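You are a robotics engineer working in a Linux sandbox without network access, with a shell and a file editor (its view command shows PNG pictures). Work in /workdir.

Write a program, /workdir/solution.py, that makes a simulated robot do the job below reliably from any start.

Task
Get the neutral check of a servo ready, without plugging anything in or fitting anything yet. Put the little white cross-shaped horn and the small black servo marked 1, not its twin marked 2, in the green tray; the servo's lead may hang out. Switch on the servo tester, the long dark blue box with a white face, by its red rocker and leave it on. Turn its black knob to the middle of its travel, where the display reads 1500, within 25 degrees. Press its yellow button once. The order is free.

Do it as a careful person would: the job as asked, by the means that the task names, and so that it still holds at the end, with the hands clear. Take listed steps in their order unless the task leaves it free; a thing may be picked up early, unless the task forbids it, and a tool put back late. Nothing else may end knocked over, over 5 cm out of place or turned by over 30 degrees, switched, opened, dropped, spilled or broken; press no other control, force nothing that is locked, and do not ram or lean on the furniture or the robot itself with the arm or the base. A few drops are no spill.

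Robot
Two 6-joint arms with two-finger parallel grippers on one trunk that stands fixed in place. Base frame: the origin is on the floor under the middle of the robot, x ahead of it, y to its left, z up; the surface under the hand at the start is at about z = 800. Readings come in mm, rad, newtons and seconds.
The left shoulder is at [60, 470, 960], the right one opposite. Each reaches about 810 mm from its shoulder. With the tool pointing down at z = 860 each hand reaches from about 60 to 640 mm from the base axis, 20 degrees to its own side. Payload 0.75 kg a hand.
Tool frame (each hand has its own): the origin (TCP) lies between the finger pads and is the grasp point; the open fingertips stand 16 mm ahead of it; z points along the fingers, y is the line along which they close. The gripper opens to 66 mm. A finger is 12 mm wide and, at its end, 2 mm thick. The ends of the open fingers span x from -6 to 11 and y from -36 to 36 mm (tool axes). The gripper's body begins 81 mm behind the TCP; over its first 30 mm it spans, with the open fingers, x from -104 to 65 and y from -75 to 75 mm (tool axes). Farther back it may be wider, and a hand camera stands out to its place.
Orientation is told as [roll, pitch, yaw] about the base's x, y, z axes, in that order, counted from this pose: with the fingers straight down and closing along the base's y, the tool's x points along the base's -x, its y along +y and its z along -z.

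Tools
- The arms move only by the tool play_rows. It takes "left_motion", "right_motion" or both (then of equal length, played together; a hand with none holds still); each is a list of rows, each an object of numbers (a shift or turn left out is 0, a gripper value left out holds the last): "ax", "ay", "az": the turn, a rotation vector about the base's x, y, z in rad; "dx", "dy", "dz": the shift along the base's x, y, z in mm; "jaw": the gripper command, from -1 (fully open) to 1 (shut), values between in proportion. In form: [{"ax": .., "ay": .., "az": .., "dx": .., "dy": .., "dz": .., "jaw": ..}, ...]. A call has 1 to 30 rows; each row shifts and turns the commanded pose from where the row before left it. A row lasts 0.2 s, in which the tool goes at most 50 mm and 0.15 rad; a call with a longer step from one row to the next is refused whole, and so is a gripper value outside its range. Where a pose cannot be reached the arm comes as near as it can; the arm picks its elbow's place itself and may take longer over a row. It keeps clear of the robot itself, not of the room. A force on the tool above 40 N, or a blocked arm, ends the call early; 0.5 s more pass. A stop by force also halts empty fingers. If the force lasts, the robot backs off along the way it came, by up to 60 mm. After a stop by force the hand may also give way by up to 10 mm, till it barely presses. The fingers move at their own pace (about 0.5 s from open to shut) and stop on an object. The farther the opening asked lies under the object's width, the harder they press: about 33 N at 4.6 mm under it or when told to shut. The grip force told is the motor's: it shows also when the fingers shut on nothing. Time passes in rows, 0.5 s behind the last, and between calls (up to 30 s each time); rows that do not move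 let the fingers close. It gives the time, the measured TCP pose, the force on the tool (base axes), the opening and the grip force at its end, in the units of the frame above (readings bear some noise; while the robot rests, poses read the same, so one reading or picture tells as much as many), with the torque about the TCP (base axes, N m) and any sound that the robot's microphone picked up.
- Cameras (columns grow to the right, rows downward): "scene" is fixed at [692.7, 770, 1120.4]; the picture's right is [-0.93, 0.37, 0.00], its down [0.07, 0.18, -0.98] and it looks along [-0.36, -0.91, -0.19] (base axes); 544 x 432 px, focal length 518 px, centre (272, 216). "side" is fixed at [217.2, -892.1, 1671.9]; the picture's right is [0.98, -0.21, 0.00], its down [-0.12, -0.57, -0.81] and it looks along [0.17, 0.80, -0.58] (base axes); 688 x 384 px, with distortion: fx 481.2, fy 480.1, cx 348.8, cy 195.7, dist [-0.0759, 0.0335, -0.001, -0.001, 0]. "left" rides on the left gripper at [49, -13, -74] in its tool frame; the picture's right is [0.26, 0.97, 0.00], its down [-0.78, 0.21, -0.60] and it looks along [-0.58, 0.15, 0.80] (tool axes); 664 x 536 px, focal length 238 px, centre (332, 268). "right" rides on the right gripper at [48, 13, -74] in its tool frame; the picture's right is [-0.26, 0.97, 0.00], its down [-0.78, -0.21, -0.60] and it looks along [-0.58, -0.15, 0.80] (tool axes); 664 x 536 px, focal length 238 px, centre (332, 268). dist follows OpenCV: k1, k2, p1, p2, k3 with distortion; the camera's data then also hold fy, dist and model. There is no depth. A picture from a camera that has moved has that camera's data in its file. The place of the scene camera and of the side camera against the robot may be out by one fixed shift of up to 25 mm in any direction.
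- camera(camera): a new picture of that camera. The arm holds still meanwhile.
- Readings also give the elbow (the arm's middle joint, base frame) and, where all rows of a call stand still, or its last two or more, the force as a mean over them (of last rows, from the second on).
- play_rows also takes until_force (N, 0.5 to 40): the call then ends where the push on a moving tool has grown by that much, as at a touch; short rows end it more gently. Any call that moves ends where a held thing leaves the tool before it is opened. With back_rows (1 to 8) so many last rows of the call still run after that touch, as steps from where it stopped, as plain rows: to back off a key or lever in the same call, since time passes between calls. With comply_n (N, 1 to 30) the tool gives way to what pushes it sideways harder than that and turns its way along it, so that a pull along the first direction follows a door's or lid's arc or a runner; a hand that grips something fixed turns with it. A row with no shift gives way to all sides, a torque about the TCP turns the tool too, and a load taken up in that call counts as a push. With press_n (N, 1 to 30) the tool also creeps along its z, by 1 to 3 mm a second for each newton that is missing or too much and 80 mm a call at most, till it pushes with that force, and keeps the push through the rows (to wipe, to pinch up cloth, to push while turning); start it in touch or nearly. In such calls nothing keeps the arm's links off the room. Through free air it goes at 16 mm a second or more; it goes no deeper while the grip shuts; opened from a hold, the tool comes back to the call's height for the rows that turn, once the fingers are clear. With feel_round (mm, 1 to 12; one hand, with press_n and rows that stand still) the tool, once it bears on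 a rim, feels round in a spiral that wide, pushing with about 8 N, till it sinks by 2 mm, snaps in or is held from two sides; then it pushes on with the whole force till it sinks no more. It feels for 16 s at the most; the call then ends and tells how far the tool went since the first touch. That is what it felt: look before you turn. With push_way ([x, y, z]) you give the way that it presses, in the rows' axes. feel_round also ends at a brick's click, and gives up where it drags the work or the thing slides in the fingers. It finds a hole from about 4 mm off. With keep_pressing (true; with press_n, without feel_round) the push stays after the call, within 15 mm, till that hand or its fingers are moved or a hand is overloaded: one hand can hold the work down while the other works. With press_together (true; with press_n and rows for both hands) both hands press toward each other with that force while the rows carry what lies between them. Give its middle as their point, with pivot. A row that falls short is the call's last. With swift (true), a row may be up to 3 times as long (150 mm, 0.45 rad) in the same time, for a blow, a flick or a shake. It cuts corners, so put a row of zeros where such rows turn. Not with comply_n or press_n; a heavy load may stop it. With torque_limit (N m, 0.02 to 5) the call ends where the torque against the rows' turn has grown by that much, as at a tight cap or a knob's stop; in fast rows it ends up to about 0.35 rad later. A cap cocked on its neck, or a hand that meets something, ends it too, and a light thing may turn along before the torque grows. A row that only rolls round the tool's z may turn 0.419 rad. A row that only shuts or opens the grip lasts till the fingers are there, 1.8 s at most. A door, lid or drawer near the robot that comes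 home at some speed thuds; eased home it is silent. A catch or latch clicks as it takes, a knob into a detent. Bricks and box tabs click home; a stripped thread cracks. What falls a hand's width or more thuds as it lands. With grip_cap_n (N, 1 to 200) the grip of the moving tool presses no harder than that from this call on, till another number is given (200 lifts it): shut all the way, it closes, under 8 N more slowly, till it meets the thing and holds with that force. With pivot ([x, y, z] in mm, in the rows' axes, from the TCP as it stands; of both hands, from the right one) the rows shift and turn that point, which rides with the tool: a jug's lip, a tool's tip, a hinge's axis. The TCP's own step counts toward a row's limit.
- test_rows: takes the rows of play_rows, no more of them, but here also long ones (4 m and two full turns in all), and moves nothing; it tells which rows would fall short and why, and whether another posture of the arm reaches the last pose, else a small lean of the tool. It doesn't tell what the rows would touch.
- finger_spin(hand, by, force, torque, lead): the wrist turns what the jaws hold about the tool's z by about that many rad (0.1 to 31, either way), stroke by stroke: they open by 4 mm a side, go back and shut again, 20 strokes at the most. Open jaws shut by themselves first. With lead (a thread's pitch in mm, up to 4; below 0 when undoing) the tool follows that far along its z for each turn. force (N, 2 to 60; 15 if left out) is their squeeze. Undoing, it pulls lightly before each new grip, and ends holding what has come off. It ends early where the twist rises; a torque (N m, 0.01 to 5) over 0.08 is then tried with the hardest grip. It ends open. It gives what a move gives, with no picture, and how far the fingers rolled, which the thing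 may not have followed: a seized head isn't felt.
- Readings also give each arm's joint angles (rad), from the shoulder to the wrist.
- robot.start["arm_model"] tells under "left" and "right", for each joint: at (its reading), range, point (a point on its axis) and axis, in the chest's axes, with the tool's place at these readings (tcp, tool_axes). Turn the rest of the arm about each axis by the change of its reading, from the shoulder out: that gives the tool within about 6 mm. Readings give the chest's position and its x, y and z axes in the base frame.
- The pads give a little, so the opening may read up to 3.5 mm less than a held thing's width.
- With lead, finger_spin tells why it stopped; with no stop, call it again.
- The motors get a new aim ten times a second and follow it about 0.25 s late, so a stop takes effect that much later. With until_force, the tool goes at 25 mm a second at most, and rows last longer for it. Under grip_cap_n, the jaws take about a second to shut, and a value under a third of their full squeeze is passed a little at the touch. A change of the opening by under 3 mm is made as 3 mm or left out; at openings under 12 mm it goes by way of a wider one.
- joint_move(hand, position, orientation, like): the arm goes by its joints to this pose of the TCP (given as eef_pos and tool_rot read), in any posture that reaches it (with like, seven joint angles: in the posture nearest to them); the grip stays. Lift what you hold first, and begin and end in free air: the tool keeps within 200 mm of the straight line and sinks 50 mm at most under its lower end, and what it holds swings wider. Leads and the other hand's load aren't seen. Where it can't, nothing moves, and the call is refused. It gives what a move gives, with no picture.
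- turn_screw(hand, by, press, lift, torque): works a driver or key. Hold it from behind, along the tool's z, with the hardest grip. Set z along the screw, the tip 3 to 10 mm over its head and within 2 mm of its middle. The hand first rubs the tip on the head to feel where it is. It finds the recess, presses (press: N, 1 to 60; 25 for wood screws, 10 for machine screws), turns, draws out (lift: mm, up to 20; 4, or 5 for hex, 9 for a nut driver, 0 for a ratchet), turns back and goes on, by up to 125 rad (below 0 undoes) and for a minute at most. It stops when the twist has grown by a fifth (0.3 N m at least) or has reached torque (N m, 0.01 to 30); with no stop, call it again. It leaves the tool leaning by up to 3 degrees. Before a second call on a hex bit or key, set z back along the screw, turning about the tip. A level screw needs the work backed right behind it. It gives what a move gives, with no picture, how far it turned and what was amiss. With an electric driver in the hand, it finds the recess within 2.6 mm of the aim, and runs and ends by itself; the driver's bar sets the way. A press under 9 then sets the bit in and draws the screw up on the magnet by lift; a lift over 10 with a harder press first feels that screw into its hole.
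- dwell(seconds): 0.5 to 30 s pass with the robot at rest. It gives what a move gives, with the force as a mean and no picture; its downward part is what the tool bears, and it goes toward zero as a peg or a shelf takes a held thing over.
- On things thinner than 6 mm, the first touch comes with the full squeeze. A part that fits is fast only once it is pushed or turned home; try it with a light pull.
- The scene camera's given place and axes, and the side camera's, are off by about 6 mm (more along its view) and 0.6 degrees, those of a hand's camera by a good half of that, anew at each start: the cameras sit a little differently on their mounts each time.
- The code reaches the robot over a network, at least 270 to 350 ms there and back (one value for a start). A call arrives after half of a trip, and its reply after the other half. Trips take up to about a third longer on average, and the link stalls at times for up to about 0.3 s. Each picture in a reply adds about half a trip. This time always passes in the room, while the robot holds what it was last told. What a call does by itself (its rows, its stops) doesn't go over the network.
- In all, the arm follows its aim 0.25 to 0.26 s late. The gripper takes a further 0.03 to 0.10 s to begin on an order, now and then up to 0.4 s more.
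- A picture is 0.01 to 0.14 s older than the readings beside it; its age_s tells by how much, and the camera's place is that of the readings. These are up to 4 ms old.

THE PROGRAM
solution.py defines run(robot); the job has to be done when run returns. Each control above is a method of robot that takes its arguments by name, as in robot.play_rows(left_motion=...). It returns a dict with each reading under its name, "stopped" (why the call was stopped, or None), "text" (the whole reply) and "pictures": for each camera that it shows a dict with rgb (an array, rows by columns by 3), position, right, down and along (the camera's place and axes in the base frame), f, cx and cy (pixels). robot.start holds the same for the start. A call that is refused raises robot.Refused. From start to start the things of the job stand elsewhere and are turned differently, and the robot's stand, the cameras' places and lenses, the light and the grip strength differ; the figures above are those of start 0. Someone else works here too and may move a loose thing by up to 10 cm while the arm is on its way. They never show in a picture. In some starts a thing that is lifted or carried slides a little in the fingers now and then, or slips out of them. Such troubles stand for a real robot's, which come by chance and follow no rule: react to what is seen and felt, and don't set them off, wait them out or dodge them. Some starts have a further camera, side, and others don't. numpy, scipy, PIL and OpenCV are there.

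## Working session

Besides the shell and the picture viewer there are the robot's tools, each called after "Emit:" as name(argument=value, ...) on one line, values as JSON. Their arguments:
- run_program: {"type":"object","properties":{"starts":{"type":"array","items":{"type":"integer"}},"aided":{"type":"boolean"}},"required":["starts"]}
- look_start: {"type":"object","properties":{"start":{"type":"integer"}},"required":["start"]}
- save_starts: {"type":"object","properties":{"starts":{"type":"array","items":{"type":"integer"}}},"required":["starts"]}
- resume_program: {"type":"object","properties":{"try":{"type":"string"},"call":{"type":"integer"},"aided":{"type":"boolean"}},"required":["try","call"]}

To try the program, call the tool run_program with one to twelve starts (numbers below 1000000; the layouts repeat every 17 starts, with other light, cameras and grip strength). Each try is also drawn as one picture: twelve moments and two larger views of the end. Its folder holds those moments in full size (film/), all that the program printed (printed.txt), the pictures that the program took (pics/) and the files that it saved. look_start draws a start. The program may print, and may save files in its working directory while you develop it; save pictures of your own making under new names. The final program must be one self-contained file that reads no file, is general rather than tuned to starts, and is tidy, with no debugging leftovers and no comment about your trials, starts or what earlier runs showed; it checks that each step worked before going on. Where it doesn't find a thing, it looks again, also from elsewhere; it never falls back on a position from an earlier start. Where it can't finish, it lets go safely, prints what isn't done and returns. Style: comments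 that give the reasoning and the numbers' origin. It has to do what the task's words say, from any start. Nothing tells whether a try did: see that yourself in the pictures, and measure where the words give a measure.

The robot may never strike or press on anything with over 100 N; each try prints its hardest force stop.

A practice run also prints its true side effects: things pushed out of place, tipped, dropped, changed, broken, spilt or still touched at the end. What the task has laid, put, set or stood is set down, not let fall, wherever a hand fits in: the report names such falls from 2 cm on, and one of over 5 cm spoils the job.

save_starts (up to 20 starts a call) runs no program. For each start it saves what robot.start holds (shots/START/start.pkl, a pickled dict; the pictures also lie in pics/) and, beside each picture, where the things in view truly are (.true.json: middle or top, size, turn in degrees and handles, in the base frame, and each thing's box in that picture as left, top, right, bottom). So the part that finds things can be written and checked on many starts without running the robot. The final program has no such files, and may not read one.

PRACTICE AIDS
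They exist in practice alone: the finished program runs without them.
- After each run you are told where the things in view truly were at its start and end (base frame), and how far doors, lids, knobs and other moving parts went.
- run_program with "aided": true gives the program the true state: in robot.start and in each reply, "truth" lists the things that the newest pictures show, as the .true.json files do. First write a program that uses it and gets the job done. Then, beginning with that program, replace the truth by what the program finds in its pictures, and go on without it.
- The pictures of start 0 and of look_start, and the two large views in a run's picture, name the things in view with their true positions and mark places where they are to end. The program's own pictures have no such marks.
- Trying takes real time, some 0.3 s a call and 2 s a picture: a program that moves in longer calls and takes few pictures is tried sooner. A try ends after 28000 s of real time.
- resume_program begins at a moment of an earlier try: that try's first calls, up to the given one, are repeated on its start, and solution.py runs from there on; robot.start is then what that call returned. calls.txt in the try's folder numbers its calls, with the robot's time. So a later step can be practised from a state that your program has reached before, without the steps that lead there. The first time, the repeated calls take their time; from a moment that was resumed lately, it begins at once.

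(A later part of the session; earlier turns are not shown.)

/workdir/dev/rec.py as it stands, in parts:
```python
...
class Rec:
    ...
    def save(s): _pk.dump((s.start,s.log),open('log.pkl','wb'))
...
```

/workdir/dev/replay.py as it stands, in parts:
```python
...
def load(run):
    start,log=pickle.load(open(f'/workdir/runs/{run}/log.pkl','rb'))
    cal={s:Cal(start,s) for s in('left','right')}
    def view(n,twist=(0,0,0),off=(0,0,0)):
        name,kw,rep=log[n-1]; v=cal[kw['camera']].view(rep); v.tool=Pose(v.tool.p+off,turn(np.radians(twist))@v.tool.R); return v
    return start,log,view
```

Emit:
run_program(starts=[93,94,95,96,97,98,99,100,101,102])

```text
start 93: the program ran to its end; ended at 429 s after 239 calls; force stops 2, the hardest at 40 N; side effects: none; picture: runs/018_start93/film.png
truly, at the start (base frame, mm): cross servo horn middle [353.0, 356.0, 802.0], turned -31.0 degrees; passed parts tray top [393.0, 120.0, 803.0], turned -21.0 degrees; number one micro servo middle [637.0, -100.0, 806.0], turned -40.0 degrees; passed parts tray middle [393.0, 120.0, 811.0], turned -21.0 degrees; tester power switch middle [684.0, 289.0, 830.0], turned to -0.0 degrees (shut 0.0, open 24.0); pulse knob middle [687.0, 145.0, 833.0], turned to 67.5 degrees (shut 0.0, open 270.0); centre button middle [666.0, 255.0, 830.0], slid to -0.0 (shut 0.0, open 2.0); power bank middle [511.0, -63.0, 807.0], turned -84.0 degrees; brass standoff middle [497.0, 183.0, 802.0], turned -50.0 degrees; servo holder middle [535.0, 260.0, 808.0], turned -90.0 degrees; cable tie middle [516.0, -185.0, 802.0], turned 91.0 degrees; battery pack middle [535.0, 400.0, 829.0], turned -80.0 degrees; motor wire middle [571.0, -61.0, 803.0]; motor wire middle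 [577.0, -59.0, 804.0]; big speed controller middle [585.0, -21.0, 805.0], turned -63.0 degrees; small nylon gear middle [350.0, 500.0, 804.0], turned -90.0 degrees
truly, at the end (base frame, mm): cross servo horn middle [362.0, 153.0, 806.0], turned -51.0 degrees; passed parts tray top [398.0, 121.0, 803.0], turned -21.0 degrees; number one micro servo middle [424.0, 119.0, 812.0], turned -36.0 degrees; passed parts tray middle [398.0, 121.0, 811.0], turned -21.0 degrees; tester power switch middle [684.0, 289.0, 830.0], turned to 24.0 degrees (shut 0.0, open 24.0); pulse knob middle [687.0, 145.0, 833.0], turned to 134.6 degrees (shut 0.0, open 270.0); centre button middle [666.0, 255.0, 830.0], slid to -0.0 (shut 0.0, open 2.0); small nylon gear middle [350.0, 500.0, 804.0], turned -90.0 degrees; battery pack middle [508.0, 458.0, 807.0], turned -104.0 degrees; battery pack middle [535.0, 400.0, 829.0], turned -80.0 degrees; splitter board middle [515.0, -325.0, 804.0], turned -102.0 degrees; servo holder middle [535.0, 260.0, 808.0], turned -90.0 degrees; battery pack middle [544.0, 540.0, 807.0], turned -81.0 degrees; parts scale tare button middle [504.0, 620.0, 819.0], slid to -0.0 (shut 0.0, open 2.0); splitter board middle [590.0, -400.0, 804.0], turned -82.0 degrees; cable tie middle [516.0, -185.0, 802.0], turned 91.0 degrees
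truly, parts that move: tester power switch turns from 0 (shut) to 24 (open) degrees: -0 at the start, -0 to 24 on the way, 24 at the end; pulse knob turns from 0 (shut) to 270 (open) degrees: 67.5 at the start, 67.5 to 134.6 on the way, 134.6 at the end; centre button slides from 0 (shut) to 2 (open) mm: -0 at the start, -0 to 2 on the way, -0 at the end; sweep button slides from 0 (shut) to 2 (open) mm: -0 at the start, -0 to -0 on the way, -0 at the end; store button slides from 0 (shut) to 2 (open) mm: -0 at the start, -0 to -0 on the way, -0 at the end; charge button slides from 0 (shut) to 2 (open) mm: -0 at the start, -0 to -0 on the way, -0 at the end; big controller power switch slides from 0 (shut) to 3 (open) mm: 0 at the start, 0 to 0 on the way, 0 at the end; parts scale tare button slides from 0 (shut) to 2 (open) mm: -0 at the start, -0 to -0 on the way, -0 at the end
The neutral check is ready.

start 94: the program ran to its end; ended at 376 s after 203 calls; force stops 1, the hardest at 40 N; side effects: none; picture: runs/018_start94/film.png
truly, at the start (base frame, mm): cross servo horn middle [396.0, 291.0, 802.0], turned 90.0 degrees; passed parts tray top [304.0, 130.0, 803.0], turned -61.0 degrees; number one micro servo middle [637.0, -150.0, 806.0], turned -40.0 degrees; passed parts tray middle [304.0, 130.0, 811.0], turned -61.0 degrees; tester power switch middle [684.0, 239.0, 830.0], turned to -0.0 degrees (shut 0.0, open 24.0); pulse knob middle [687.0, 95.0, 833.0], turned to 67.5 degrees (shut 0.0, open 270.0); centre button middle [666.0, 205.0, 830.0], slid to -0.0 (shut 0.0, open 2.0); small nylon gear middle [350.0, 450.0, 804.0], turned -90.0 degrees; power bank middle [511.0, -113.0, 807.0], turned -84.0 degrees; brass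 standoff middle [497.0, 133.0, 802.0], turned -50.0 degrees; battery pack middle [535.0, 350.0, 829.0], turned -80.0 degrees; battery pack middle [508.0, 408.0, 807.0], turned -104.0 degrees; servo holder middle [535.0, 210.0, 808.0], turned -90.0 degrees; motor wire middle [571.0, -111.0, 803.0]; big speed controller middle [585.0, -71.0, 805.0], turned -63.0 degrees; motor wire middle [577.0, -109.0, 804.0]
truly, at the end (base frame, mm): cross servo horn middle [271.0, 159.0, 806.0], turned 125.0 degrees; passed parts tray top [309.0, 131.0, 803.0], turned -61.0 degrees; number one micro servo middle [315.0, 139.0, 811.0], turned -25.0 degrees; passed parts tray middle [309.0, 131.0, 811.0], turned -61.0 degrees; tester power switch middle [684.0, 239.0, 830.0], turned to 24.0 degrees (shut 0.0, open 24.0); pulse knob middle [687.0, 95.0, 833.0], turned to 132.9 degrees (shut 0.0, open 270.0); centre button middle [666.0, 205.0, 830.0], slid to -0.0 (shut 0.0, open 2.0); small nylon gear middle [350.0, 450.0, 804.0], turned -90.0 degrees; battery pack middle [508.0, 408.0, 807.0], turned -104.0 degrees; splitter board middle [515.0, -375.0, 804.0], turned -102.0 degrees; battery pack middle [535.0, 350.0, 829.0], turned -80.0 degrees; battery pack middle [544.0, 490.0, 807.0], turned -81.0 degrees; cable tie middle [516.0, -235.0, 802.0], turned 91.0 degrees; number one servo plug middle [338.0, 142.0, 805.0], turned 84.0 degrees; splitter board middle [590.0, -450.0, 804.0], turned -82.0 degrees; servo lead middle [318.0, 92.0, 817.0]
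truly, parts that move: tester power switch turns from 0 (shut) to 24 (open) degrees: -0 at the start, -0 to 24 on the way, 24 at the end; pulse knob turns from 0 (shut) to 270 (open) degrees: 67.5 at the start, 67.5 to 132.9 on the way, 132.9 at the end; centre button slides from 0 (shut) to 2 (open) mm: -0 at the start, -0 to 2 on the way, -0 at the end; sweep button slides from 0 (shut) to 2 (open) mm: -0 at the start, -0 to -0 on the way, -0 at the end; big controller power switch slides from 0 (shut) to 3 (open) mm: 0 at the start, 0 to 0 on the way, 0 at the end; parts scale tare button slides from 0 (shut) to 2 (open) mm: -0 at the start, -0 to -0 on the way, -0 at the end; number two servo shaft turns from -90 (shut) to 90 (open) degrees: 20 at the start, 20 to 20 on the way, 20 at the end
The neutral check is ready.

start 95: the program ran to its end; ended at 381 s after 203 calls; force stops 1, the hardest at 40 N; side effects: none; picture: runs/018_start95/film.png
truly, at the start (base frame, mm): cross servo horn middle [355.0, 317.0, 802.0], turned -111.0 degrees; passed parts tray top [370.0, -15.0, 803.0], turned -72.0 degrees; number one micro servo middle [637.0, -150.0, 806.0], turned -40.0 degrees; passed parts tray middle [370.0, -15.0, 811.0], turned -72.0 degrees; tester power switch middle [684.0, 239.0, 830.0], turned to -0.0 degrees (shut 0.0, open 24.0); pulse knob middle [687.0, 95.0, 833.0], turned to 67.5 degrees (shut 0.0, open 270.0); centre button middle [666.0, 205.0, 830.0], slid to -0.0 (shut 0.0, open 2.0); power bank middle [511.0, -113.0, 807.0], turned -84.0 degrees; brass standoff middle [497.0, 133.0, 802.0], turned -50.0 degrees; motor wire middle [571.0, -111.0, 803.0]; big speed controller middle [585.0, -71.0, 805.0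], turned -63.0 degrees; motor wire middle [577.0, -109.0, 804.0]; cable tie middle [516.0, -235.0, 802.0], turned 91.0 degrees; number two micro servo middle [585.0, -152.0, 806.0], turned -39.0 degrees; servo holder middle [535.0, 210.0, 808.0], turned -90.0 degrees; servo lead middle [567.0, -213.0, 803.0]
truly, at the end (base frame, mm): cross servo horn middle [341.0, 19.0, 806.0], turned -58.0 degrees; passed parts tray top [370.0, -15.0, 803.0], turned -72.0 degrees; number one micro servo middle [382.0, -16.0, 812.0], turned -36.0 degrees; passed parts tray middle [370.0, -15.0, 811.0], turned -72.0 degrees; tester power switch middle [684.0, 239.0, 830.0], turned to 24.0 degrees (shut 0.0, open 24.0); pulse knob middle [687.0, 95.0, 833.0], turned to 132.8 degrees (shut 0.0, open 270.0); centre button middle [666.0, 205.0, 830.0], slid to -0.0 (shut 0.0, open 2.0); small nylon gear middle [350.0, 450.0, 804.0], turned -90.0 degrees; splitter board middle [515.0, -375.0, 804.0], turned -102.0 degrees; battery pack middle [508.0, 408.0, 807.0], turned -104.0 degrees; battery pack middle [535.0, 350.0, 829.0], turned -80.0 degrees; parts scale tare button middle [504.0, 570.0, 819.0], slid to -0.0 (shut 0.0, open 2.0); battery pack middle [544.0, 490.0, 807.0], turned -81.0 degrees; cable tie middle [516.0, -235.0, 802.0], turned 91.0 degrees; splitter board middle [590.0, -450.0, 804.0], turned -82.0 degrees; servo holder middle [535.0, 210.0, 808.0], turned -90.0 degrees
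truly, parts that move: tester power switch turns from 0 (shut) to 24 (open) degrees: -0 at the start, -0 to 24 on the way, 24 at the end; pulse knob turns from 0 (shut) to 270 (open) degrees: 67.5 at the start, 67.5 to 132.8 on the way, 132.8 at the end; centre button slides from 0 (shut) to 2 (open) mm: -0 at the start, -0 to 2 on the way, -0 at the end; sweep button slides from 0 (shut) to 2 (open) mm: -0 at the start, -0 to -0 on the way, -0 at the end; store button slides from 0 (shut) to 2 (open) mm: -0 at the start, -0 to -0 on the way, -0 at the end; charge button slides from 0 (shut) to 2 (open) mm: -0 at the start, -0 to -0 on the way, -0 at the end; big controller power switch slides from 0 (shut) to 3 (open) mm: 0 at the start, 0 to 0 on the way, 0 at the end; parts scale tare button slides from 0 (shut) to 2 (open) mm: -0 at the start, -0 to -0 on the way, -0 at the end
The neutral check is ready.

start 96: the program ran to its end; ended at 425 s after 217 calls; force stops 3, the hardest at 40 N; side effects: none; picture: runs/018_start96/film.png
truly, at the start (base frame, mm): cross servo horn middle [406.0, 276.0, 802.0], turned -150.0 degrees; passed parts tray top [363.0, -27.0, 803.0], turned 19.0 degrees; number one micro servo middle [637.0, -150.0, 806.0], turned -40.0 degrees; passed parts tray middle [363.0, -27.0, 811.0], turned 19.0 degrees; tester power switch middle [684.0, 239.0, 830.0], turned to -0.0 degrees (shut 0.0, open 24.0); pulse knob middle [687.0, 95.0, 833.0], turned to 67.5 degrees (shut 0.0, open 270.0); centre button middle [666.0, 205.0, 830.0], slid to -0.0 (shut 0.0, open 2.0); battery pack middle [535.0, 350.0, 829.0], turned -80.0 degrees; battery pack middle [508.0, 408.0, 807.0], turned -104.0 degrees; small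 nylon gear middle [350.0, 450.0, 804.0], turned -90.0 degrees; servo holder middle [535.0, 210.0, 808.0], turned -90.0 degrees; brass standoff middle [497.0, 133.0, 802.0], turned -50.0 degrees; power bank middle [511.0, -113.0, 807.0], turned -85.0 degrees; battery pack middle [544.0, 489.0, 807.0], turned -81.0 degrees; store button middle [634.0, 407.0, 828.0], slid to -0.0 (shut 0.0, open 2.0); charge button middle [634.0, 439.0, 828.0], slid to -0.0 (shut 0.0, open 2.0)
truly, at the end (base frame, mm): cross servo horn middle [318.0, -24.0, 806.0], turned 102.0 degrees; passed parts tray top [364.0, -27.0, 803.0], turned 19.0 degrees; number one micro servo middle [393.0, -10.0, 811.0], turned -36.0 degrees; passed parts tray middle [364.0, -27.0, 811.0], turned 19.0 degrees; tester power switch middle [684.0, 239.0, 830.0], turned to 24.0 degrees (shut 0.0, open 24.0); pulse knob middle [687.0, 95.0, 833.0], turned to 132.6 degrees (shut 0.0, open 270.0); centre button middle [666.0, 205.0, 830.0], slid to -0.0 (shut 0.0, open 2.0); small nylon gear middle [350.0, 450.0, 804.0], turned -90.0 degrees; battery pack middle [508.0, 408.0, 807.0], turned -104.0 degrees; splitter board middle [515.0, -375.0, 804.0], turned -102.0 degrees; battery pack middle [535.0, 350.0, 829.0], turned -80.0 degrees; battery pack middle [544.0, 489.0, 807.0], turned -81.0 degrees; cable tie middle [516.0, -235.0, 802.0], turned 91.0 degrees; splitter board middle [590.0, -450.0, 804.0], turned -82.0 degrees; servo holder middle [535.0, 210.0, 808.0], turned -90.0 degrees; servo lead middle [567.0, -213.0, 803.0]
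truly, parts that move: tester power switch turns from 0 (shut) to 24 (open) degrees: -0 at the start, -0 to 24 on the way, 24 at the end; pulse knob turns from 0 (shut) to 270 (open) degrees: 67.5 at the start, 67.5 to 132.6 on the way, 132.6 at the end; centre button slides from 0 (shut) to 2 (open) mm: -0 at the start, -0 to 2 on the way, -0 at the end; store button slides from 0 (shut) to 2 (open) mm: -0 at the start, -0 to -0 on the way, -0 at the end; charge button slides from 0 (shut) to 2 (open) mm: -0 at the start, -0 to -0 on the way, -0 at the end; parts scale tare button slides from 0 (shut) to 2 (open) mm: -0 at the start, -0 to -0 on the way, -0 at the end; sweep button slides from 0 (shut) to 2 (open) mm: -0 at the start, -0 to -0 on the way, -0 at the end; big controller power switch slides from 0 (shut) to 3 (open) mm: 0 at the start, 0 to 0 on the way, 0 at the end
The neutral check is ready.

start 97: the program ran to its end; ended at 353 s after 195 calls; force stops 0; side effects: none; picture: runs/018_start97/film.png
truly, at the start (base frame, mm): cross servo horn middle [298.0, 275.0, 802.0], turned 31.0 degrees; passed parts tray top [298.0, 23.0, 803.0], turned 136.0 degrees; number one micro servo middle [637.0, -150.0, 806.0], turned -40.0 degrees; passed parts tray middle [298.0, 23.0, 811.0], turned 136.0 degrees; tester power switch middle [684.0, 239.0, 830.0], turned to -0.0 degrees (shut 0.0, open 24.0); pulse knob middle [687.0, 95.0, 833.0], turned to 67.5 degrees (shut 0.0, open 270.0); centre button middle [666.0, 205.0, 830.0], slid to -0.0 (shut 0.0, open 2.0); power bank middle [511.0, -113.0, 807.0], turned -85.0 degrees; cable tie middle [516.0, -235.0, 802.0], turned 91.0 degrees; brass standoff middle [497.0, 133.0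, 802.0], turned -50.0 degrees; motor wire middle [571.0, -111.0, 803.0]; motor wire middle [577.0, -109.0, 804.0]; big speed controller middle [585.0, -71.0, 805.0], turned -63.0 degrees; number two micro servo middle [585.0, -152.0, 806.0], turned -39.0 degrees; small nylon gear middle [350.0, 450.0, 804.0], turned -90.0 degrees; servo lead middle [567.0, -213.0, 803.0]
truly, at the end (base frame, mm): cross servo horn middle [281.0, 65.0, 806.0], turned -62.0 degrees; passed parts tray top [298.0, 24.0, 803.0], turned 136.0 degrees; number one micro servo middle [310.0, 23.0, 810.0], turned -24.0 degrees; passed parts tray middle [298.0, 24.0, 811.0], turned 136.0 degrees; tester power switch middle [684.0, 239.0, 830.0], turned to 24.0 degrees (shut 0.0, open 24.0); pulse knob middle [687.0, 95.0, 833.0], turned to 134.3 degrees (shut 0.0, open 270.0); centre button middle [666.0, 205.0, 830.0], slid to -0.0 (shut 0.0, open 2.0); small nylon gear middle [350.0, 450.0, 804.0], turned -90.0 degrees; battery pack middle [508.0, 408.0, 807.0], turned -104.0 degrees; splitter board middle [515.0, -375.0, 804.0], turned -102.0 degrees; battery pack middle [535.0, 350.0, 829.0], turned -80.0 degrees; parts scale tare button middle [504.0, 570.0, 819.0], slid to -0.0 (shut 0.0, open 2.0); cable tie middle [516.0, -235.0, 802.0], turned 91.0 degrees; battery pack middle [544.0, 489.0, 807.0], turned -81.0 degrees; splitter board middle [590.0, -450.0, 804.0], turned -82.0 degrees; servo holder middle [535.0, 210.0, 808.0], turned -90.0 degrees
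truly, parts that move: tester power switch turns from 0 (shut) to 24 (open) degrees: -0 at the start, -0 to 24 on the way, 24 at the end; pulse knob turns from 0 (shut) to 270 (open) degrees: 67.5 at the start, 67.5 to 134.3 on the way, 134.3 at the end; centre button slides from 0 (shut) to 2 (open) mm: -0 at the start, -0 to 2 on the way, -0 at the end; sweep button slides from 0 (shut) to 2 (open) mm: -0 at the start, -0 to -0 on the way, -0 at the end; store button slides from 0 (shut) to 2 (open) mm: -0 at the start, -0 to -0 on the way, -0 at the end; charge button slides from 0 (shut) to 2 (open) mm: -0 at the start, -0 to -0 on the way, -0 at the end; big controller power switch slides from 0 (shut) to 3 (open) mm: 0 at the start, 0 to 0 on the way, 0 at the end; parts scale tare button slides from 0 (shut) to 2 (open) mm: -0 at the start, -0 to -0 on the way, -0 at the end
The neutral check is ready.

start 98: the program ran to its end; ended at 346 s after 187 calls; force stops 0; side effects: none; picture: runs/018_start98/film.png
truly, at the start (base frame, mm): cross servo horn middle [264.0, 217.0, 802.0], turned 163.0 degrees; passed parts tray top [281.0, 91.0, 803.0], turned -48.0 degrees; number one micro servo middle [637.0, -150.0, 806.0], turned -40.0 degrees; passed parts tray middle [281.0, 91.0, 811.0], turned -48.0 degrees; tester power switch middle [684.0, 239.0, 830.0], turned to -0.0 degrees (shut 0.0, open 24.0); pulse knob middle [687.0, 95.0, 833.0], turned to 67.5 degrees (shut 0.0, open 270.0); centre button middle [666.0, 205.0, 830.0], slid to -0.0 (shut 0.0, open 2.0); power bank middle [511.0, -113.0, 807.0], turned -85.0 degrees; brass standoff middle [497.0, 133.0, 802.0], turned -50.0 degrees; servo holder middle [535.0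, 210.0, 808.0], turned -90.0 degrees; battery pack middle [535.0, 350.0, 829.0], turned -80.0 degrees; small nylon gear middle [350.0, 450.0, 804.0], turned -90.0 degrees; motor wire middle [571.0, -111.0, 803.0]; big speed controller middle [585.0, -71.0, 805.0], turned -63.0 degrees; motor wire middle [577.0, -109.0, 804.0]; cable tie middle [516.0, -235.0, 802.0], turned 91.0 degrees
truly, at the end (base frame, mm): cross servo horn middle [268.0, 135.0, 806.0], turned 100.0 degrees; passed parts tray top [283.0, 92.0, 803.0], turned -48.0 degrees; number one micro servo middle [297.0, 92.0, 810.0], turned -21.0 degrees; passed parts tray middle [283.0, 92.0, 811.0], turned -48.0 degrees; tester power switch middle [684.0, 239.0, 830.0], turned to 24.0 degrees (shut 0.0, open 24.0); pulse knob middle [687.0, 95.0, 833.0], turned to 135.9 degrees (shut 0.0, open 270.0); centre button middle [666.0, 205.0, 830.0], slid to -0.0 (shut 0.0, open 2.0); small nylon gear middle [350.0, 450.0, 804.0], turned -90.0 degrees; battery pack middle [508.0, 408.0, 807.0], turned -104.0 degrees; splitter board middle [515.0, -375.0, 804.0], turned -102.0 degrees; battery pack middle [535.0, 350.0, 829.0], turned -80.0 degrees; parts scale tare button middle [504.0, 570.0, 819.0], slid to -0.0 (shut 0.0, open 2.0); battery pack middle [544.0, 489.0, 807.0], turned -81.0 degrees; cable tie middle [516.0, -235.0, 802.0], turned 91.0 degrees; splitter board middle [590.0, -450.0, 804.0], turned -82.0 degrees; number one servo plug middle [320.0, 99.0, 806.0], turned 93.0 degrees
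truly, parts that move: tester power switch turns from 0 (shut) to 24 (open) degrees: -0 at the start, -0 to 24 on the way, 24 at the end; pulse knob turns from 0 (shut) to 270 (open) degrees: 67.5 at the start, 67.5 to 135.9 on the way, 135.9 at the end; centre button slides from 0 (shut) to 2 (open) mm: -0 at the start, -0 to 2 on the way, -0 at the end; sweep button slides from 0 (shut) to 2 (open) mm: -0 at the start, -0 to -0 on the way, -0 at the end; store button slides from 0 (shut) to 2 (open) mm: -0 at the start, -0 to -0 on the way, -0 at the end; charge button slides from 0 (shut) to 2 (open) mm: -0 at the start, -0 to -0 on the way, -0 at the end; big controller power switch slides from 0 (shut) to 3 (open) mm: 0 at the start, 0 to 0 on the way, 0 at the end; parts scale tare button slides from 0 (shut) to 2 (open) mm: -0 at the start, -0 to -0 on the way, -0 at the end
The neutral check is ready.

start 99: the program ran to its end; ended at 450 s after 239 calls; force stops 3, the hardest at 40 N; side effects: none; picture: runs/018_start99/film.png
truly, at the start (base frame, mm): cross servo horn middle [285.0, 216.0, 802.0], turned 144.0 degrees; passed parts tray top [323.0, 68.0, 803.0], turned -30.0 degrees; number one micro servo middle [637.0, -150.0, 806.0], turned -40.0 degrees; passed parts tray middle [323.0, 68.0, 811.0], turned -30.0 degrees; tester power switch middle [684.0, 239.0, 830.0], turned to -0.0 degrees (shut 0.0, open 24.0); pulse knob middle [687.0, 95.0, 833.0], turned to 67.5 degrees (shut 0.0, open 270.0); centre button middle [666.0, 205.0, 830.0], slid to -0.0 (shut 0.0, open 2.0); brass standoff middle [497.0, 133.0, 802.0], turned -50.0 degrees; servo holder middle [535.0, 210.0, 808.0], turned -90.0 degrees; battery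 pack middle [535.0, 350.0, 829.0], turned -80.0 degrees; power bank middle [511.0, -113.0, 807.0], turned -85.0 degrees; small nylon gear middle [350.0, 450.0, 804.0], turned -90.0 degrees; battery pack middle [508.0, 408.0, 807.0], turned -104.0 degrees; cable tie middle [516.0, -235.0, 802.0], turned 91.0 degrees; motor wire middle [571.0, -111.0, 803.0]; motor wire middle [577.0, -109.0, 804.0]
truly, at the end (base frame, mm): cross servo horn middle [295.0, 106.0, 806.0], turned 126.0 degrees; passed parts tray top [325.0, 69.0, 803.0], turned -30.0 degrees; number one micro servo middle [337.0, 72.0, 810.0], turned -25.0 degrees; passed parts tray middle [325.0, 69.0, 811.0], turned -30.0 degrees; tester power switch middle [684.0, 239.0, 830.0], turned to 24.0 degrees (shut 0.0, open 24.0); pulse knob middle [687.0, 95.0, 833.0], turned to 134.4 degrees (shut 0.0, open 270.0); centre button middle [666.0, 205.0, 830.0], slid to -0.0 (shut 0.0, open 2.0); small nylon gear middle [350.0, 450.0, 804.0], turned -90.0 degrees; battery pack middle [508.0, 408.0, 807.0], turned -104.0 degrees; splitter board middle [515.0, -375.0, 804.0], turned -102.0 degrees; battery pack middle [535.0, 350.0, 829.0], turned -80.0 degrees; parts scale tare button middle [504.0, 570.0, 819.0], slid to -0.0 (shut 0.0, open 2.0); battery pack middle [544.0, 489.0, 807.0], turned -81.0 degrees; cable tie middle [516.0, -235.0, 802.0], turned 91.0 degrees; splitter board middle [590.0, -450.0, 804.0], turned -82.0 degrees; servo holder middle [535.0, 210.0, 808.0], turned -90.0 degrees
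truly, parts that move: tester power switch turns from 0 (shut) to 24 (open) degrees: -0 at the start, -0 to 24 on the way, 24 at the end; pulse knob turns from 0 (shut) to 270 (open) degrees: 67.5 at the start, 67.5 to 134.4 on the way, 134.4 at the end; centre button slides from 0 (shut) to 2 (open) mm: -0 at the start, -0 to 2 on the way, -0 at the end; sweep button slides from 0 (shut) to 2 (open) mm: -0 at the start, -0 to -0 on the way, -0 at the end; store button slides from 0 (shut) to 2 (open) mm: -0 at the start, -0 to -0 on the way, -0 at the end; charge button slides from 0 (shut) to 2 (open) mm: -0 at the start, -0 to -0 on the way, -0 at the end; big controller power switch slides from 0 (shut) to 3 (open) mm: 0 at the start, 0 to 0 on the way, 0 at the end; parts scale tare button slides from 0 (shut) to 2 (open) mm: -0 at the start, -0 to -0 on the way, -0 at the end
The neutral check is ready.

start 100: the program ran to its end; ended at 372 s after 198 calls; force stops 2, the hardest at 40 N; side effects: none; picture: runs/018_start100/film.png
truly, at the start (base frame, mm): cross servo horn middle [415.0, 64.0, 802.0], turned -104.0 degrees; passed parts tray top [302.0, 25.0, 803.0], turned -129.0 degrees; number one micro servo middle [637.0, -150.0, 806.0], turned -40.0 degrees; passed parts tray middle [302.0, 25.0, 811.0], turned -129.0 degrees; tester power switch middle [684.0, 239.0, 830.0], turned to -0.0 degrees (shut 0.0, open 24.0); pulse knob middle [687.0, 95.0, 833.0], turned to 67.5 degrees (shut 0.0, open 270.0); centre button middle [666.0, 205.0, 830.0], slid to -0.0 (shut 0.0, open 2.0); brass standoff middle [497.0, 133.0, 802.0], turned -50.0 degrees; power bank middle [511.0, -113.0, 807.0], turned -84.0 degrees;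 servo holder middle [535.0, 210.0, 808.0], turned -90.0 degrees; cable tie middle [516.0, -235.0, 802.0], turned 91.0 degrees; battery pack middle [535.0, 350.0, 829.0], turned -80.0 degrees; motor wire middle [571.0, -111.0, 803.0]; motor wire middle [577.0, -109.0, 804.0]; small nylon gear middle [350.0, 450.0, 804.0], turned -90.0 degrees; big speed controller middle [585.0, -71.0, 805.0], turned -63.0 degrees
truly, at the end (base frame, mm): cross servo horn middle [317.0, 69.0, 806.0], turned -56.0 degrees; passed parts tray top [302.0, 25.0, 803.0], turned -129.0 degrees; number one micro servo middle [286.0, 23.0, 810.0], turned -24.0 degrees; passed parts tray middle [302.0, 25.0, 811.0], turned -129.0 degrees; tester power switch middle [684.0, 239.0, 830.0], turned to 24.0 degrees (shut 0.0, open 24.0); pulse knob middle [687.0, 95.0, 833.0], turned to 134.3 degrees (shut 0.0, open 270.0); centre button middle [666.0, 205.0, 830.0], slid to -0.0 (shut 0.0, open 2.0); small nylon gear middle [350.0, 450.0, 804.0], turned -90.0 degrees; battery pack middle [508.0, 408.0, 807.0], turned -104.0 degrees; splitter board middle [515.0, -375.0, 804.0], turned -102.0 degrees; battery pack middle [535.0, 350.0, 829.0], turned -80.0 degrees; parts scale tare button middle [504.0, 570.0, 819.0], slid to -0.0 (shut 0.0, open 2.0); cable tie middle [516.0, -235.0, 802.0], turned 91.0 degrees; battery pack middle [544.0, 490.0, 807.0], turned -81.0 degrees; splitter board middle [590.0, -450.0, 804.0], turned -82.0 degrees; servo holder middle [535.0, 210.0, 808.0], turned -90.0 degrees
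truly, parts that move: tester power switch turns from 0 (shut) to 24 (open) degrees: -0 at the start, -0 to 24 on the way, 24 at the end; pulse knob turns from 0 (shut) to 270 (open) degrees: 67.5 at the start, 67.5 to 134.3 on the way, 134.3 at the end; centre button slides from 0 (shut) to 2 (open) mm: -0 at the start, -0 to 2 on the way, -0 at the end; sweep button slides from 0 (shut) to 2 (open) mm: -0 at the start, -0 to -0 on the way, -0 at the end; store button slides from 0 (shut) to 2 (open) mm: -0 at the start, -0 to -0 on the way, -0 at the end; charge button slides from 0 (shut) to 2 (open) mm: -0 at the start, -0 to -0 on the way, -0 at the end; big controller power switch slides from 0 (shut) to 3 (open) mm: 0 at the start, 0 to 0 on the way, 0 at the end; parts scale tare button slides from 0 (shut) to 2 (open) mm: -0 at the start, -0 to -0 on the way, -0 at the end
The neutral check is ready.

start 101: the program ran to its end; ended at 352 s after 185 calls; force stops 0; side effects: none; picture: runs/018_start101/film.png
truly, at the start (base frame, mm): cross servo horn middle [300.0, 238.0, 802.0], turned 154.0 degrees; passed parts tray top [374.0, 64.0, 803.0], turned 133.0 degrees; number one micro servo middle [637.0, -150.0, 806.0], turned -40.0 degrees; passed parts tray middle [374.0, 64.0, 811.0], turned 133.0 degrees; tester power switch middle [684.0, 239.0, 830.0], turned to -0.0 degrees (shut 0.0, open 24.0); pulse knob middle [687.0, 95.0, 833.0], turned to 67.5 degrees (shut 0.0, open 270.0); centre button middle [666.0, 205.0, 830.0], slid to -0.0 (shut 0.0, open 2.0); power bank middle [511.0, -113.0, 807.0], turned -85.0 degrees; brass standoff middle [497.0, 133.0, 802.0], turned -50.0 degrees; cable tie middle [516.0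, -235.0, 802.0], turned 91.0 degrees; motor wire middle [571.0, -111.0, 803.0]; motor wire middle [577.0, -109.0, 804.0]; big speed controller middle [585.0, -71.0, 805.0], turned -63.0 degrees; servo holder middle [535.0, 210.0, 808.0], turned -90.0 degrees; number two micro servo middle [585.0, -152.0, 806.0], turned -39.0 degrees; servo lead middle [567.0, -213.0, 803.0]
truly, at the end (base frame, mm): cross servo horn middle [358.0, 107.0, 806.0], turned 129.0 degrees; passed parts tray top [374.0, 64.0, 803.0], turned 133.0 degrees; number one micro servo middle [386.0, 62.0, 810.0], turned -31.0 degrees; passed parts tray middle [374.0, 64.0, 811.0], turned 133.0 degrees; tester power switch middle [684.0, 239.0, 830.0], turned to 24.0 degrees (shut 0.0, open 24.0); pulse knob middle [687.0, 95.0, 833.0], turned to 133.4 degrees (shut 0.0, open 270.0); centre button middle [666.0, 205.0, 830.0], slid to -0.0 (shut 0.0, open 2.0); small nylon gear middle [350.0, 450.0, 804.0], turned -90.0 degrees; battery pack middle [508.0, 408.0, 807.0], turned -104.0 degrees; splitter board middle [515.0, -375.0, 804.0], turned -102.0 degrees; battery pack middle [535.0, 350.0, 829.0], turned -80.0 degrees; parts scale tare button middle [504.0, 570.0, 819.0], slid to -0.0 (shut 0.0, open 2.0); battery pack middle [544.0, 489.0, 807.0], turned -81.0 degrees; cable tie middle [516.0, -235.0, 802.0], turned 91.0 degrees; splitter board middle [590.0, -450.0, 804.0], turned -82.0 degrees; servo holder middle [535.0, 210.0, 808.0], turned -90.0 degrees
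truly, parts that move: tester power switch turns from 0 (shut) to 24 (open) degrees: -0 at the start, -0 to 24 on the way, 24 at the end; pulse knob turns from 0 (shut) to 270 (open) degrees: 67.5 at the start, 67.5 to 133.4 on the way, 133.4 at the end; centre button slides from 0 (shut) to 2 (open) mm: -0 at the start, -0 to 2 on the way, -0 at the end; sweep button slides from 0 (shut) to 2 (open) mm: -0 at the start, -0 to -0 on the way, -0 at the end; store button slides from 0 (shut) to 2 (open) mm: -0 at the start, -0 to -0 on the way, -0 at the end; big controller power switch slides from 0 (shut) to 3 (open) mm: 0 at the start, 0 to 0 on the way, 0 at the end; parts scale tare button slides from 0 (shut) to 2 (open) mm: -0 at the start, -0 to -0 on the way, -0 at the end; number two servo shaft turns from -90 (shut) to 90 (open) degrees: 20 at the start, 20 to 20 on the way, 20 at the end
The neutral check is ready.

start 102: the program ran to its end; ended at 403 s after 219 calls; force stops 1, the hardest at 43 N; side effects: none; picture: runs/018_start102/film.png
truly, at the start (base frame, mm): cross servo horn middle [388.0, 211.0, 802.0], turned 4.0 degrees; passed parts tray top [345.0, -86.0, 803.0], turned -139.0 degrees; number one micro servo middle [637.0, -150.0, 806.0], turned -40.0 degrees; passed parts tray middle [345.0, -86.0, 811.0], turned -139.0 degrees; tester power switch middle [684.0, 239.0, 830.0], turned to -0.0 degrees (shut 0.0, open 24.0); pulse knob middle [687.0, 95.0, 833.0], turned to 67.5 degrees (shut 0.0, open 270.0); centre button middle [666.0, 205.0, 830.0], slid to -0.0 (shut 0.0, open 2.0); power bank middle [511.0, -113.0, 807.0], turned -84.0 degrees; battery pack middle [535.0, 350.0, 829.0], turned -80.0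 degrees; small nylon gear middle [350.0, 450.0, 804.0], turned -90.0 degrees; servo holder middle [535.0, 210.0, 808.0], turned -90.0 degrees; brass standoff middle [497.0, 133.0, 802.0], turned -50.0 degrees; battery pack middle [508.0, 408.0, 807.0], turned -104.0 degrees; cable tie middle [516.0, -235.0, 802.0], turned 91.0 degrees; motor wire middle [571.0, -111.0, 803.0]; motor wire middle [577.0, -109.0, 804.0]
truly, at the end (base frame, mm): cross servo horn middle [371.0, -47.0, 806.0], turned -58.0 degrees; passed parts tray top [346.0, -87.0, 803.0], turned -140.0 degrees; number one micro servo middle [358.0, -88.0, 811.0], turned -40.0 degrees; passed parts tray middle [346.0, -87.0, 811.0], turned -140.0 degrees; tester power switch middle [684.0, 239.0, 830.0], turned to 24.0 degrees (shut 0.0, open 24.0); pulse knob middle [687.0, 95.0, 833.0], turned to 133.3 degrees (shut 0.0, open 270.0); centre button middle [666.0, 205.0, 830.0], slid to -0.0 (shut 0.0, open 2.0); small nylon gear middle [350.0, 450.0, 804.0], turned -90.0 degrees; battery pack middle [508.0, 408.0, 807.0], turned -104.0 degrees; splitter board middle [515.0, -375.0, 804.0], turned -102.0 degrees; battery pack middle [535.0, 350.0, 829.0], turned -80.0 degrees; parts scale tare button middle [504.0, 570.0, 819.0], slid to -0.0 (shut 0.0, open 2.0); battery pack middle [544.0, 490.0, 807.0], turned -81.0 degrees; cable tie middle [516.0, -235.0, 802.0], turned 91.0 degrees; servo lead middle [350.0, -123.0, 818.0]; splitter board middle [590.0, -450.0, 804.0], turned -82.0 degrees
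truly, parts that move: tester power switch turns from 0 (shut) to 24 (open) degrees: -0 at the start, -0 to 24 on the way, 24 at the end; pulse knob turns from 0 (shut) to 270 (open) degrees: 67.5 at the start, 67.5 to 133.3 on the way, 133.3 at the end; centre button slides from 0 (shut) to 2 (open) mm: -0 at the start, -0 to 2 on the way, -0 at the end; sweep button slides from 0 (shut) to 2 (open) mm: -0 at the start, -0 to -0 on the way, -0 at the end; big controller power switch slides from 0 (shut) to 3 (open) mm: 0 at the start, 0 to 0 on the way, 0 at the end; store button slides from 0 (shut) to 2 (open) mm: -0 at the start, -0 to -0 on the way, -0 at the end; parts scale tare button slides from 0 (shut) to 2 (open) mm: -0 at the start, -0 to -0 on the way, -0 at the end; number two servo shaft turns from -90 (shut) to 90 (open) degrees: 20 at the start, 20 to 20 on the way, 20 at the end
The neutral check is ready.
```

```bash
cd /workdir && cmp solution.py old/final_a.py && ls runs/018_start93 && head -5 runs/018_start93/calls.txt | cut -c1-250 && for d in runs/018_start*; do echo "== $d"; grep -iE 'stop|left the|slip|thud' $d/calls.txt | cut -c1-220; done
```

```text
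calls.txt
film
film.png
pics
printed.txt
solution.py
1 0.9 s joint_move
2 2.0 s joint_move
3 9.2 s play_rows
4 10.5 s play_rows
5 13.5 s play_rows
== runs/018_start100
== runs/018_start101
== runs/018_start102
== runs/018_start93
== runs/018_start94
== runs/018_start95
== runs/018_start96
== runs/018_start97
== runs/018_start98
== runs/018_start99
```

View /workdir/runs/018_start102/film.png

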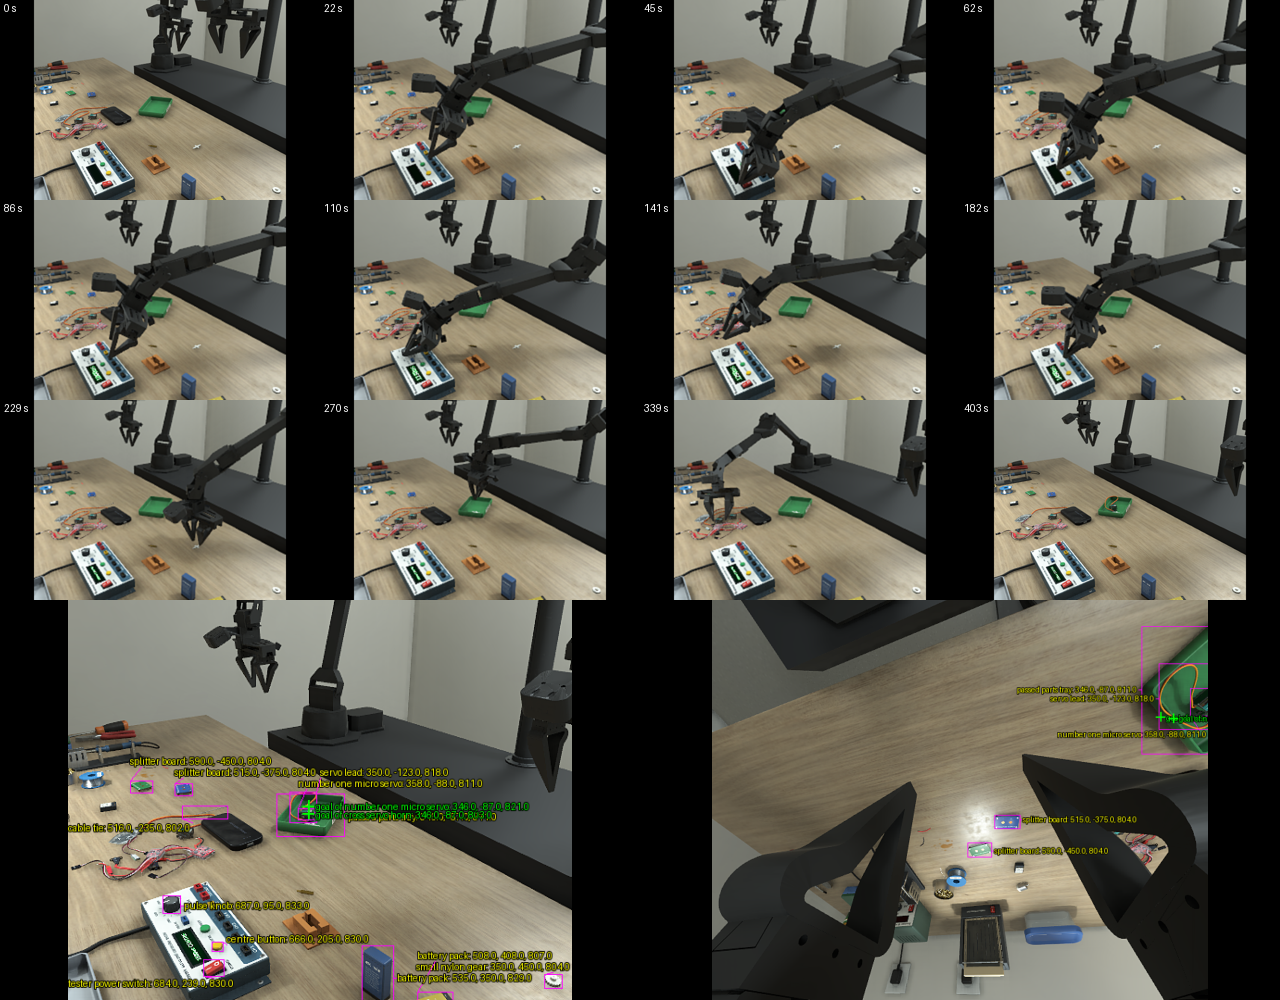

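```bash
cd /workdir && ls runs/018_start93/pics | head -8; ls runs/018_start93/film; awk '{$1="";$2="";$3=""; print}' runs/018_start93/calls.txt | sort | uniq -c; for d in runs/018_start*; do echo -n "${d##*start}: "; python3 - "$d" <<'EOF'
import sys,glob,json,os
d=sys.argv[1]
out=[]
for f in sorted(glob.glob(d+'/pics/*.json')):
    if 'true' in f: continue
    b=os.path.basename(f)[:-5]
    if b.startswith('000'): continue
    out.append(b.split('_')[1][0])
print(''.join(out))
EOF
done; cat $(ls runs/018_start93/pics/*.json | tail -1)
```

```text
000_left.json
000_left.png
000_right.json
000_right.png
000_scene.json
000_scene.png
000_side.json
000_side.png
00_0s.png
01_27s.png
02_51s.png
03_70s.png
04_91s.png
05_118s.png
06_150s.png
07_190s.png
08_238s.png
09_280s.png
10_350s.png
11_429s.png
     43    camera
      4    joint_move
    192    play_rows
100: lllllllllllllllllllllllllrrrrrrrrrrrr
101: lllllllllllllllllllllllllrrrrrrrrrrrr
102: llllllllllllllllllllllllllllrrrrrrrrrrrrr
93: lllllllllllllllllllllllllllllllrrrrrrrrrrrr
94: lllllllllllllllllllllllllrrrrrrrrrrrr
95: lllllllllllllllllllllllllrrrrrrrrrrrr
96: llllllllllllllllllllllllllllllrrrrrrrrrrrr
97: lllllllllllllllllllllllllrrrrrrrrrrrr
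98: lllllllllllllllllllllllllrrrrrrrrrrrr
99: llllllllllllllllllllllllllllllllrrrrrrrrrrrr
{"position": [324.0, 3.1, 988.3], "right": [-0.7187, 0.6907, 0.0804], "down": [0.3802, 0.2936, 0.877], "along": [0.5822, 0.6608, -0.4736], "f": 238.2, "cx": 332.0, "cy": 268.0, "age_s": 0.099}
```

```bash
cd /workdir && cat > dev/ends.py <<'EOF'
# ends.py RUN out.png : last tray view and last display view of each try of a run
import sys,glob,os,re,json
import numpy as np, cv2
from PIL import Image, ImageDraw
run,out=sys.argv[1:3]
dirs=sorted(glob.glob(f'/workdir/runs/{run}_start*'),key=lambda d:int(d.split('start')[-1]))
tiles=[]
for d in dirs:
    fs=sorted(glob.glob(d+'/pics/*_right.png')+glob.glob(d+'/pics/*_left.png'))
    im=np.array(Image.open(fs[-1]).convert('RGB')).astype(float)
    g=((im[...,1]-im[...,::2].max(-1))/(im[...,1]+20)>0.16).astype(np.uint8)
    g=cv2.morphologyEx(g,cv2.MORPH_CLOSE,np.ones((15,15)))
    n,lab,st,c=cv2.connectedComponentsWithStats(g); k=1+st[1:,4].argmax(); x,y=c[k]
    t=Image.fromarray(im.astype(np.uint8)).crop((int(x-125),int(y-105),int(x+125),int(y+105))).resize((325,273),Image.LANCZOS)
    ImageDraw.Draw(t).text((4,4),d.split('start')[-1],fill='yellow'); tiles.append(t)
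cols=4; W=Image.new('RGB',(325*cols,273*((len(tiles)+cols-1)//cols)))
for i,t in enumerate(tiles): W.paste(t,(325*(i%cols),273*(i//cols)))
W.save(out)
EOF
python3 dev/ends.py 018 pics/ends018.png
cat > dev/trace.py <<'EOF'
# trace.py RUN START : camera heights of each picture
import sys,glob,json,os
d=f'/workdir/runs/{sys.argv[1]}_start{sys.argv[2]}'
for f in sorted(glob.glob(d+'/pics/*.json')):
    b=os.path.basename(f)[:-5]
    if 'true' in f or b.startswith('000'): continue
    p=json.load(open(f))['position']; print(f"{b[:5]}({p[0]:.0f},{p[1]:.0f},{p[2]:.0f})",end=' ')
print()
EOF
for s in 93 96 99 102; do echo "-- $s"; python3 dev/trace.py 018 $s; done
```

```text
-- 93
015_l(524,264,1036) 017_l(588,278,952) 021_l(610,304,933) 026_l(611,302,906) 045_l(588,273,950) 049_l(614,305,935) 051_l(610,303,904) 066_l(589,275,948) 070_l(612,304,935) 074_l(610,302,905) 089_l(588,274,949) 091_l(588,276,952) 097_l(602,152,920) 100_l(592,153,890) 119_l(584,278,955) 125_l(602,157,921) 128_l(594,157,892) 144_l(582,277,953) 146_l(589,277,952) 150_l(592,274,938) 153_l(592,272,911) 160_l(588,276,951) 166_l(303,203,1070) 168_l(322,191,987) 172_l(244,383,1029) 176_l(307,371,965) 179_l(309,366,926) 182_l(307,368,905) 197_l(321,178,931) 209_l(299,219,1071) 211_l(332,188,989) 220_r(298,-47,1069) 222_r(334,2,988) 227_r(538,-172,979) 230_r(574,-163,926) 233_r(574,-164,882) 237_r(571,-159,864) 254_r(358,48,955) 256_r(363,53,885) 268_r(295,-49,1065) 270_r(323,5,987) 273_r(295,-47,1066) 275_r(324,3,988) 
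-- 96
014_l(152,436,1014) 016_l(132,391,1037) 021_l(174,478,1022) 026_l(364,258,1056) 030_l(533,230,1022) 033_l(574,236,945) 035_l(534,180,965) 041_l(612,252,923) 044_l(608,252,895) 057_l(572,236,944) 060_l(571,235,945) 067_l(588,100,902) 069_l(594,100,874) 092_l(577,235,947) 099_l(589,107,904) 101_l(594,107,876) 118_l(579,236,946) 120_l(574,236,944) 124_l(585,224,922) 127_l(586,223,896) 134_l(574,237,941) 140_l(290,100,1067) 142_l(320,55,985) 147_l(304,340,1016) 153_l(366,245,959) 156_l(374,244,921) 159_l(373,243,902) 175_l(284,15,926) 186_l(297,88,1064) 188_l(317,58,984) 197_r(294,-135,1068) 200_r(314,-95,989) 204_r(523,-205,980) 209_r(577,-207,932) 212_r(578,-208,894) 215_r(579,-208,876) 234_r(335,-69,962) 236_r(334,-69,894) 248_r(293,-140,1069) 250_r(317,-102,987) 252_r(292,-136,1070) 254_r(316,-105,985) 
-- 99
012_l(529,249,1016) 015_l(575,239,950) 018_l(611,257,917) 022_l(612,256,893) 034_l(576,236,947) 036_l(574,237,947) 043_l(594,105,897) 050_l(600,107,868) 073_l(578,239,949) 080_l(594,105,896) 088_l(600,106,876) 105_l(579,241,947) 111_l(600,124,904) 113_l(601,124,873) 126_l(577,237,947) 132_l(601,129,903) 136_l(602,128,871) 149_l(577,239,947) 151_l(574,238,947) 154_l(589,228,920) 157_l(590,228,894) 165_l(574,239,946) 171_l(243,203,1061) 173_l(283,160,985) 176_l(200,315,1020) 181_l(245,242,959) 184_l(251,240,922) 187_l(248,238,904) 198_l(264,142,926) 204_l(266,141,895) 209_l(251,184,1067) 211_l(274,154,988) 220_r(270,-41,1074) 223_r(284,-16,992) 228_r(521,-221,986) 233_r(573,-204,936) 236_r(570,-200,894) 239_r(572,-204,875) 254_r(293,-1,960) 256_r(288,-2,894) 269_r(267,-57,1073) 271_r(288,-17,993) 274_r(268,-54,1074) 276_r(286,-20,990) 
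-- 102
012_l(507,231,1032) 015_l(573,235,948) 018_l(611,256,921) 024_l(610,256,896) 044_l(573,239,952) 048_l(611,256,923) 051_l(610,256,896) 065_l(574,239,951) 068_l(572,239,951) 075_l(590,103,907) 077_l(595,105,878) 095_l(578,240,952) 101_l(592,110,908) 103_l(596,110,880) 118_l(578,240,953) 120_l(574,238,952) 124_l(588,226,926) 127_l(589,226,900) 134_l(574,238,952) 140_l(265,31,1067) 142_l(293,15,990) 146_l(300,281,1024) 151_l(343,202,962) 154_l(345,199,924) 158_l(344,198,905) 175_l(328,7,918) 186_l(286,36,1069) 188_l(296,18,992) 198_r(271,-183,1070) 200_r(274,-160,991) 204_r(401,-235,995) 207_r(512,-202,988) 212_r(578,-218,932) 215_r(590,-221,894) 218_r(589,-226,873) 236_r(295,-163,963) 238_r(304,-164,895) 250_r(285,-196,1074) 252_r(298,-162,995) 254_r(281,-199,1073) 256_r(306,-168,996) 
```

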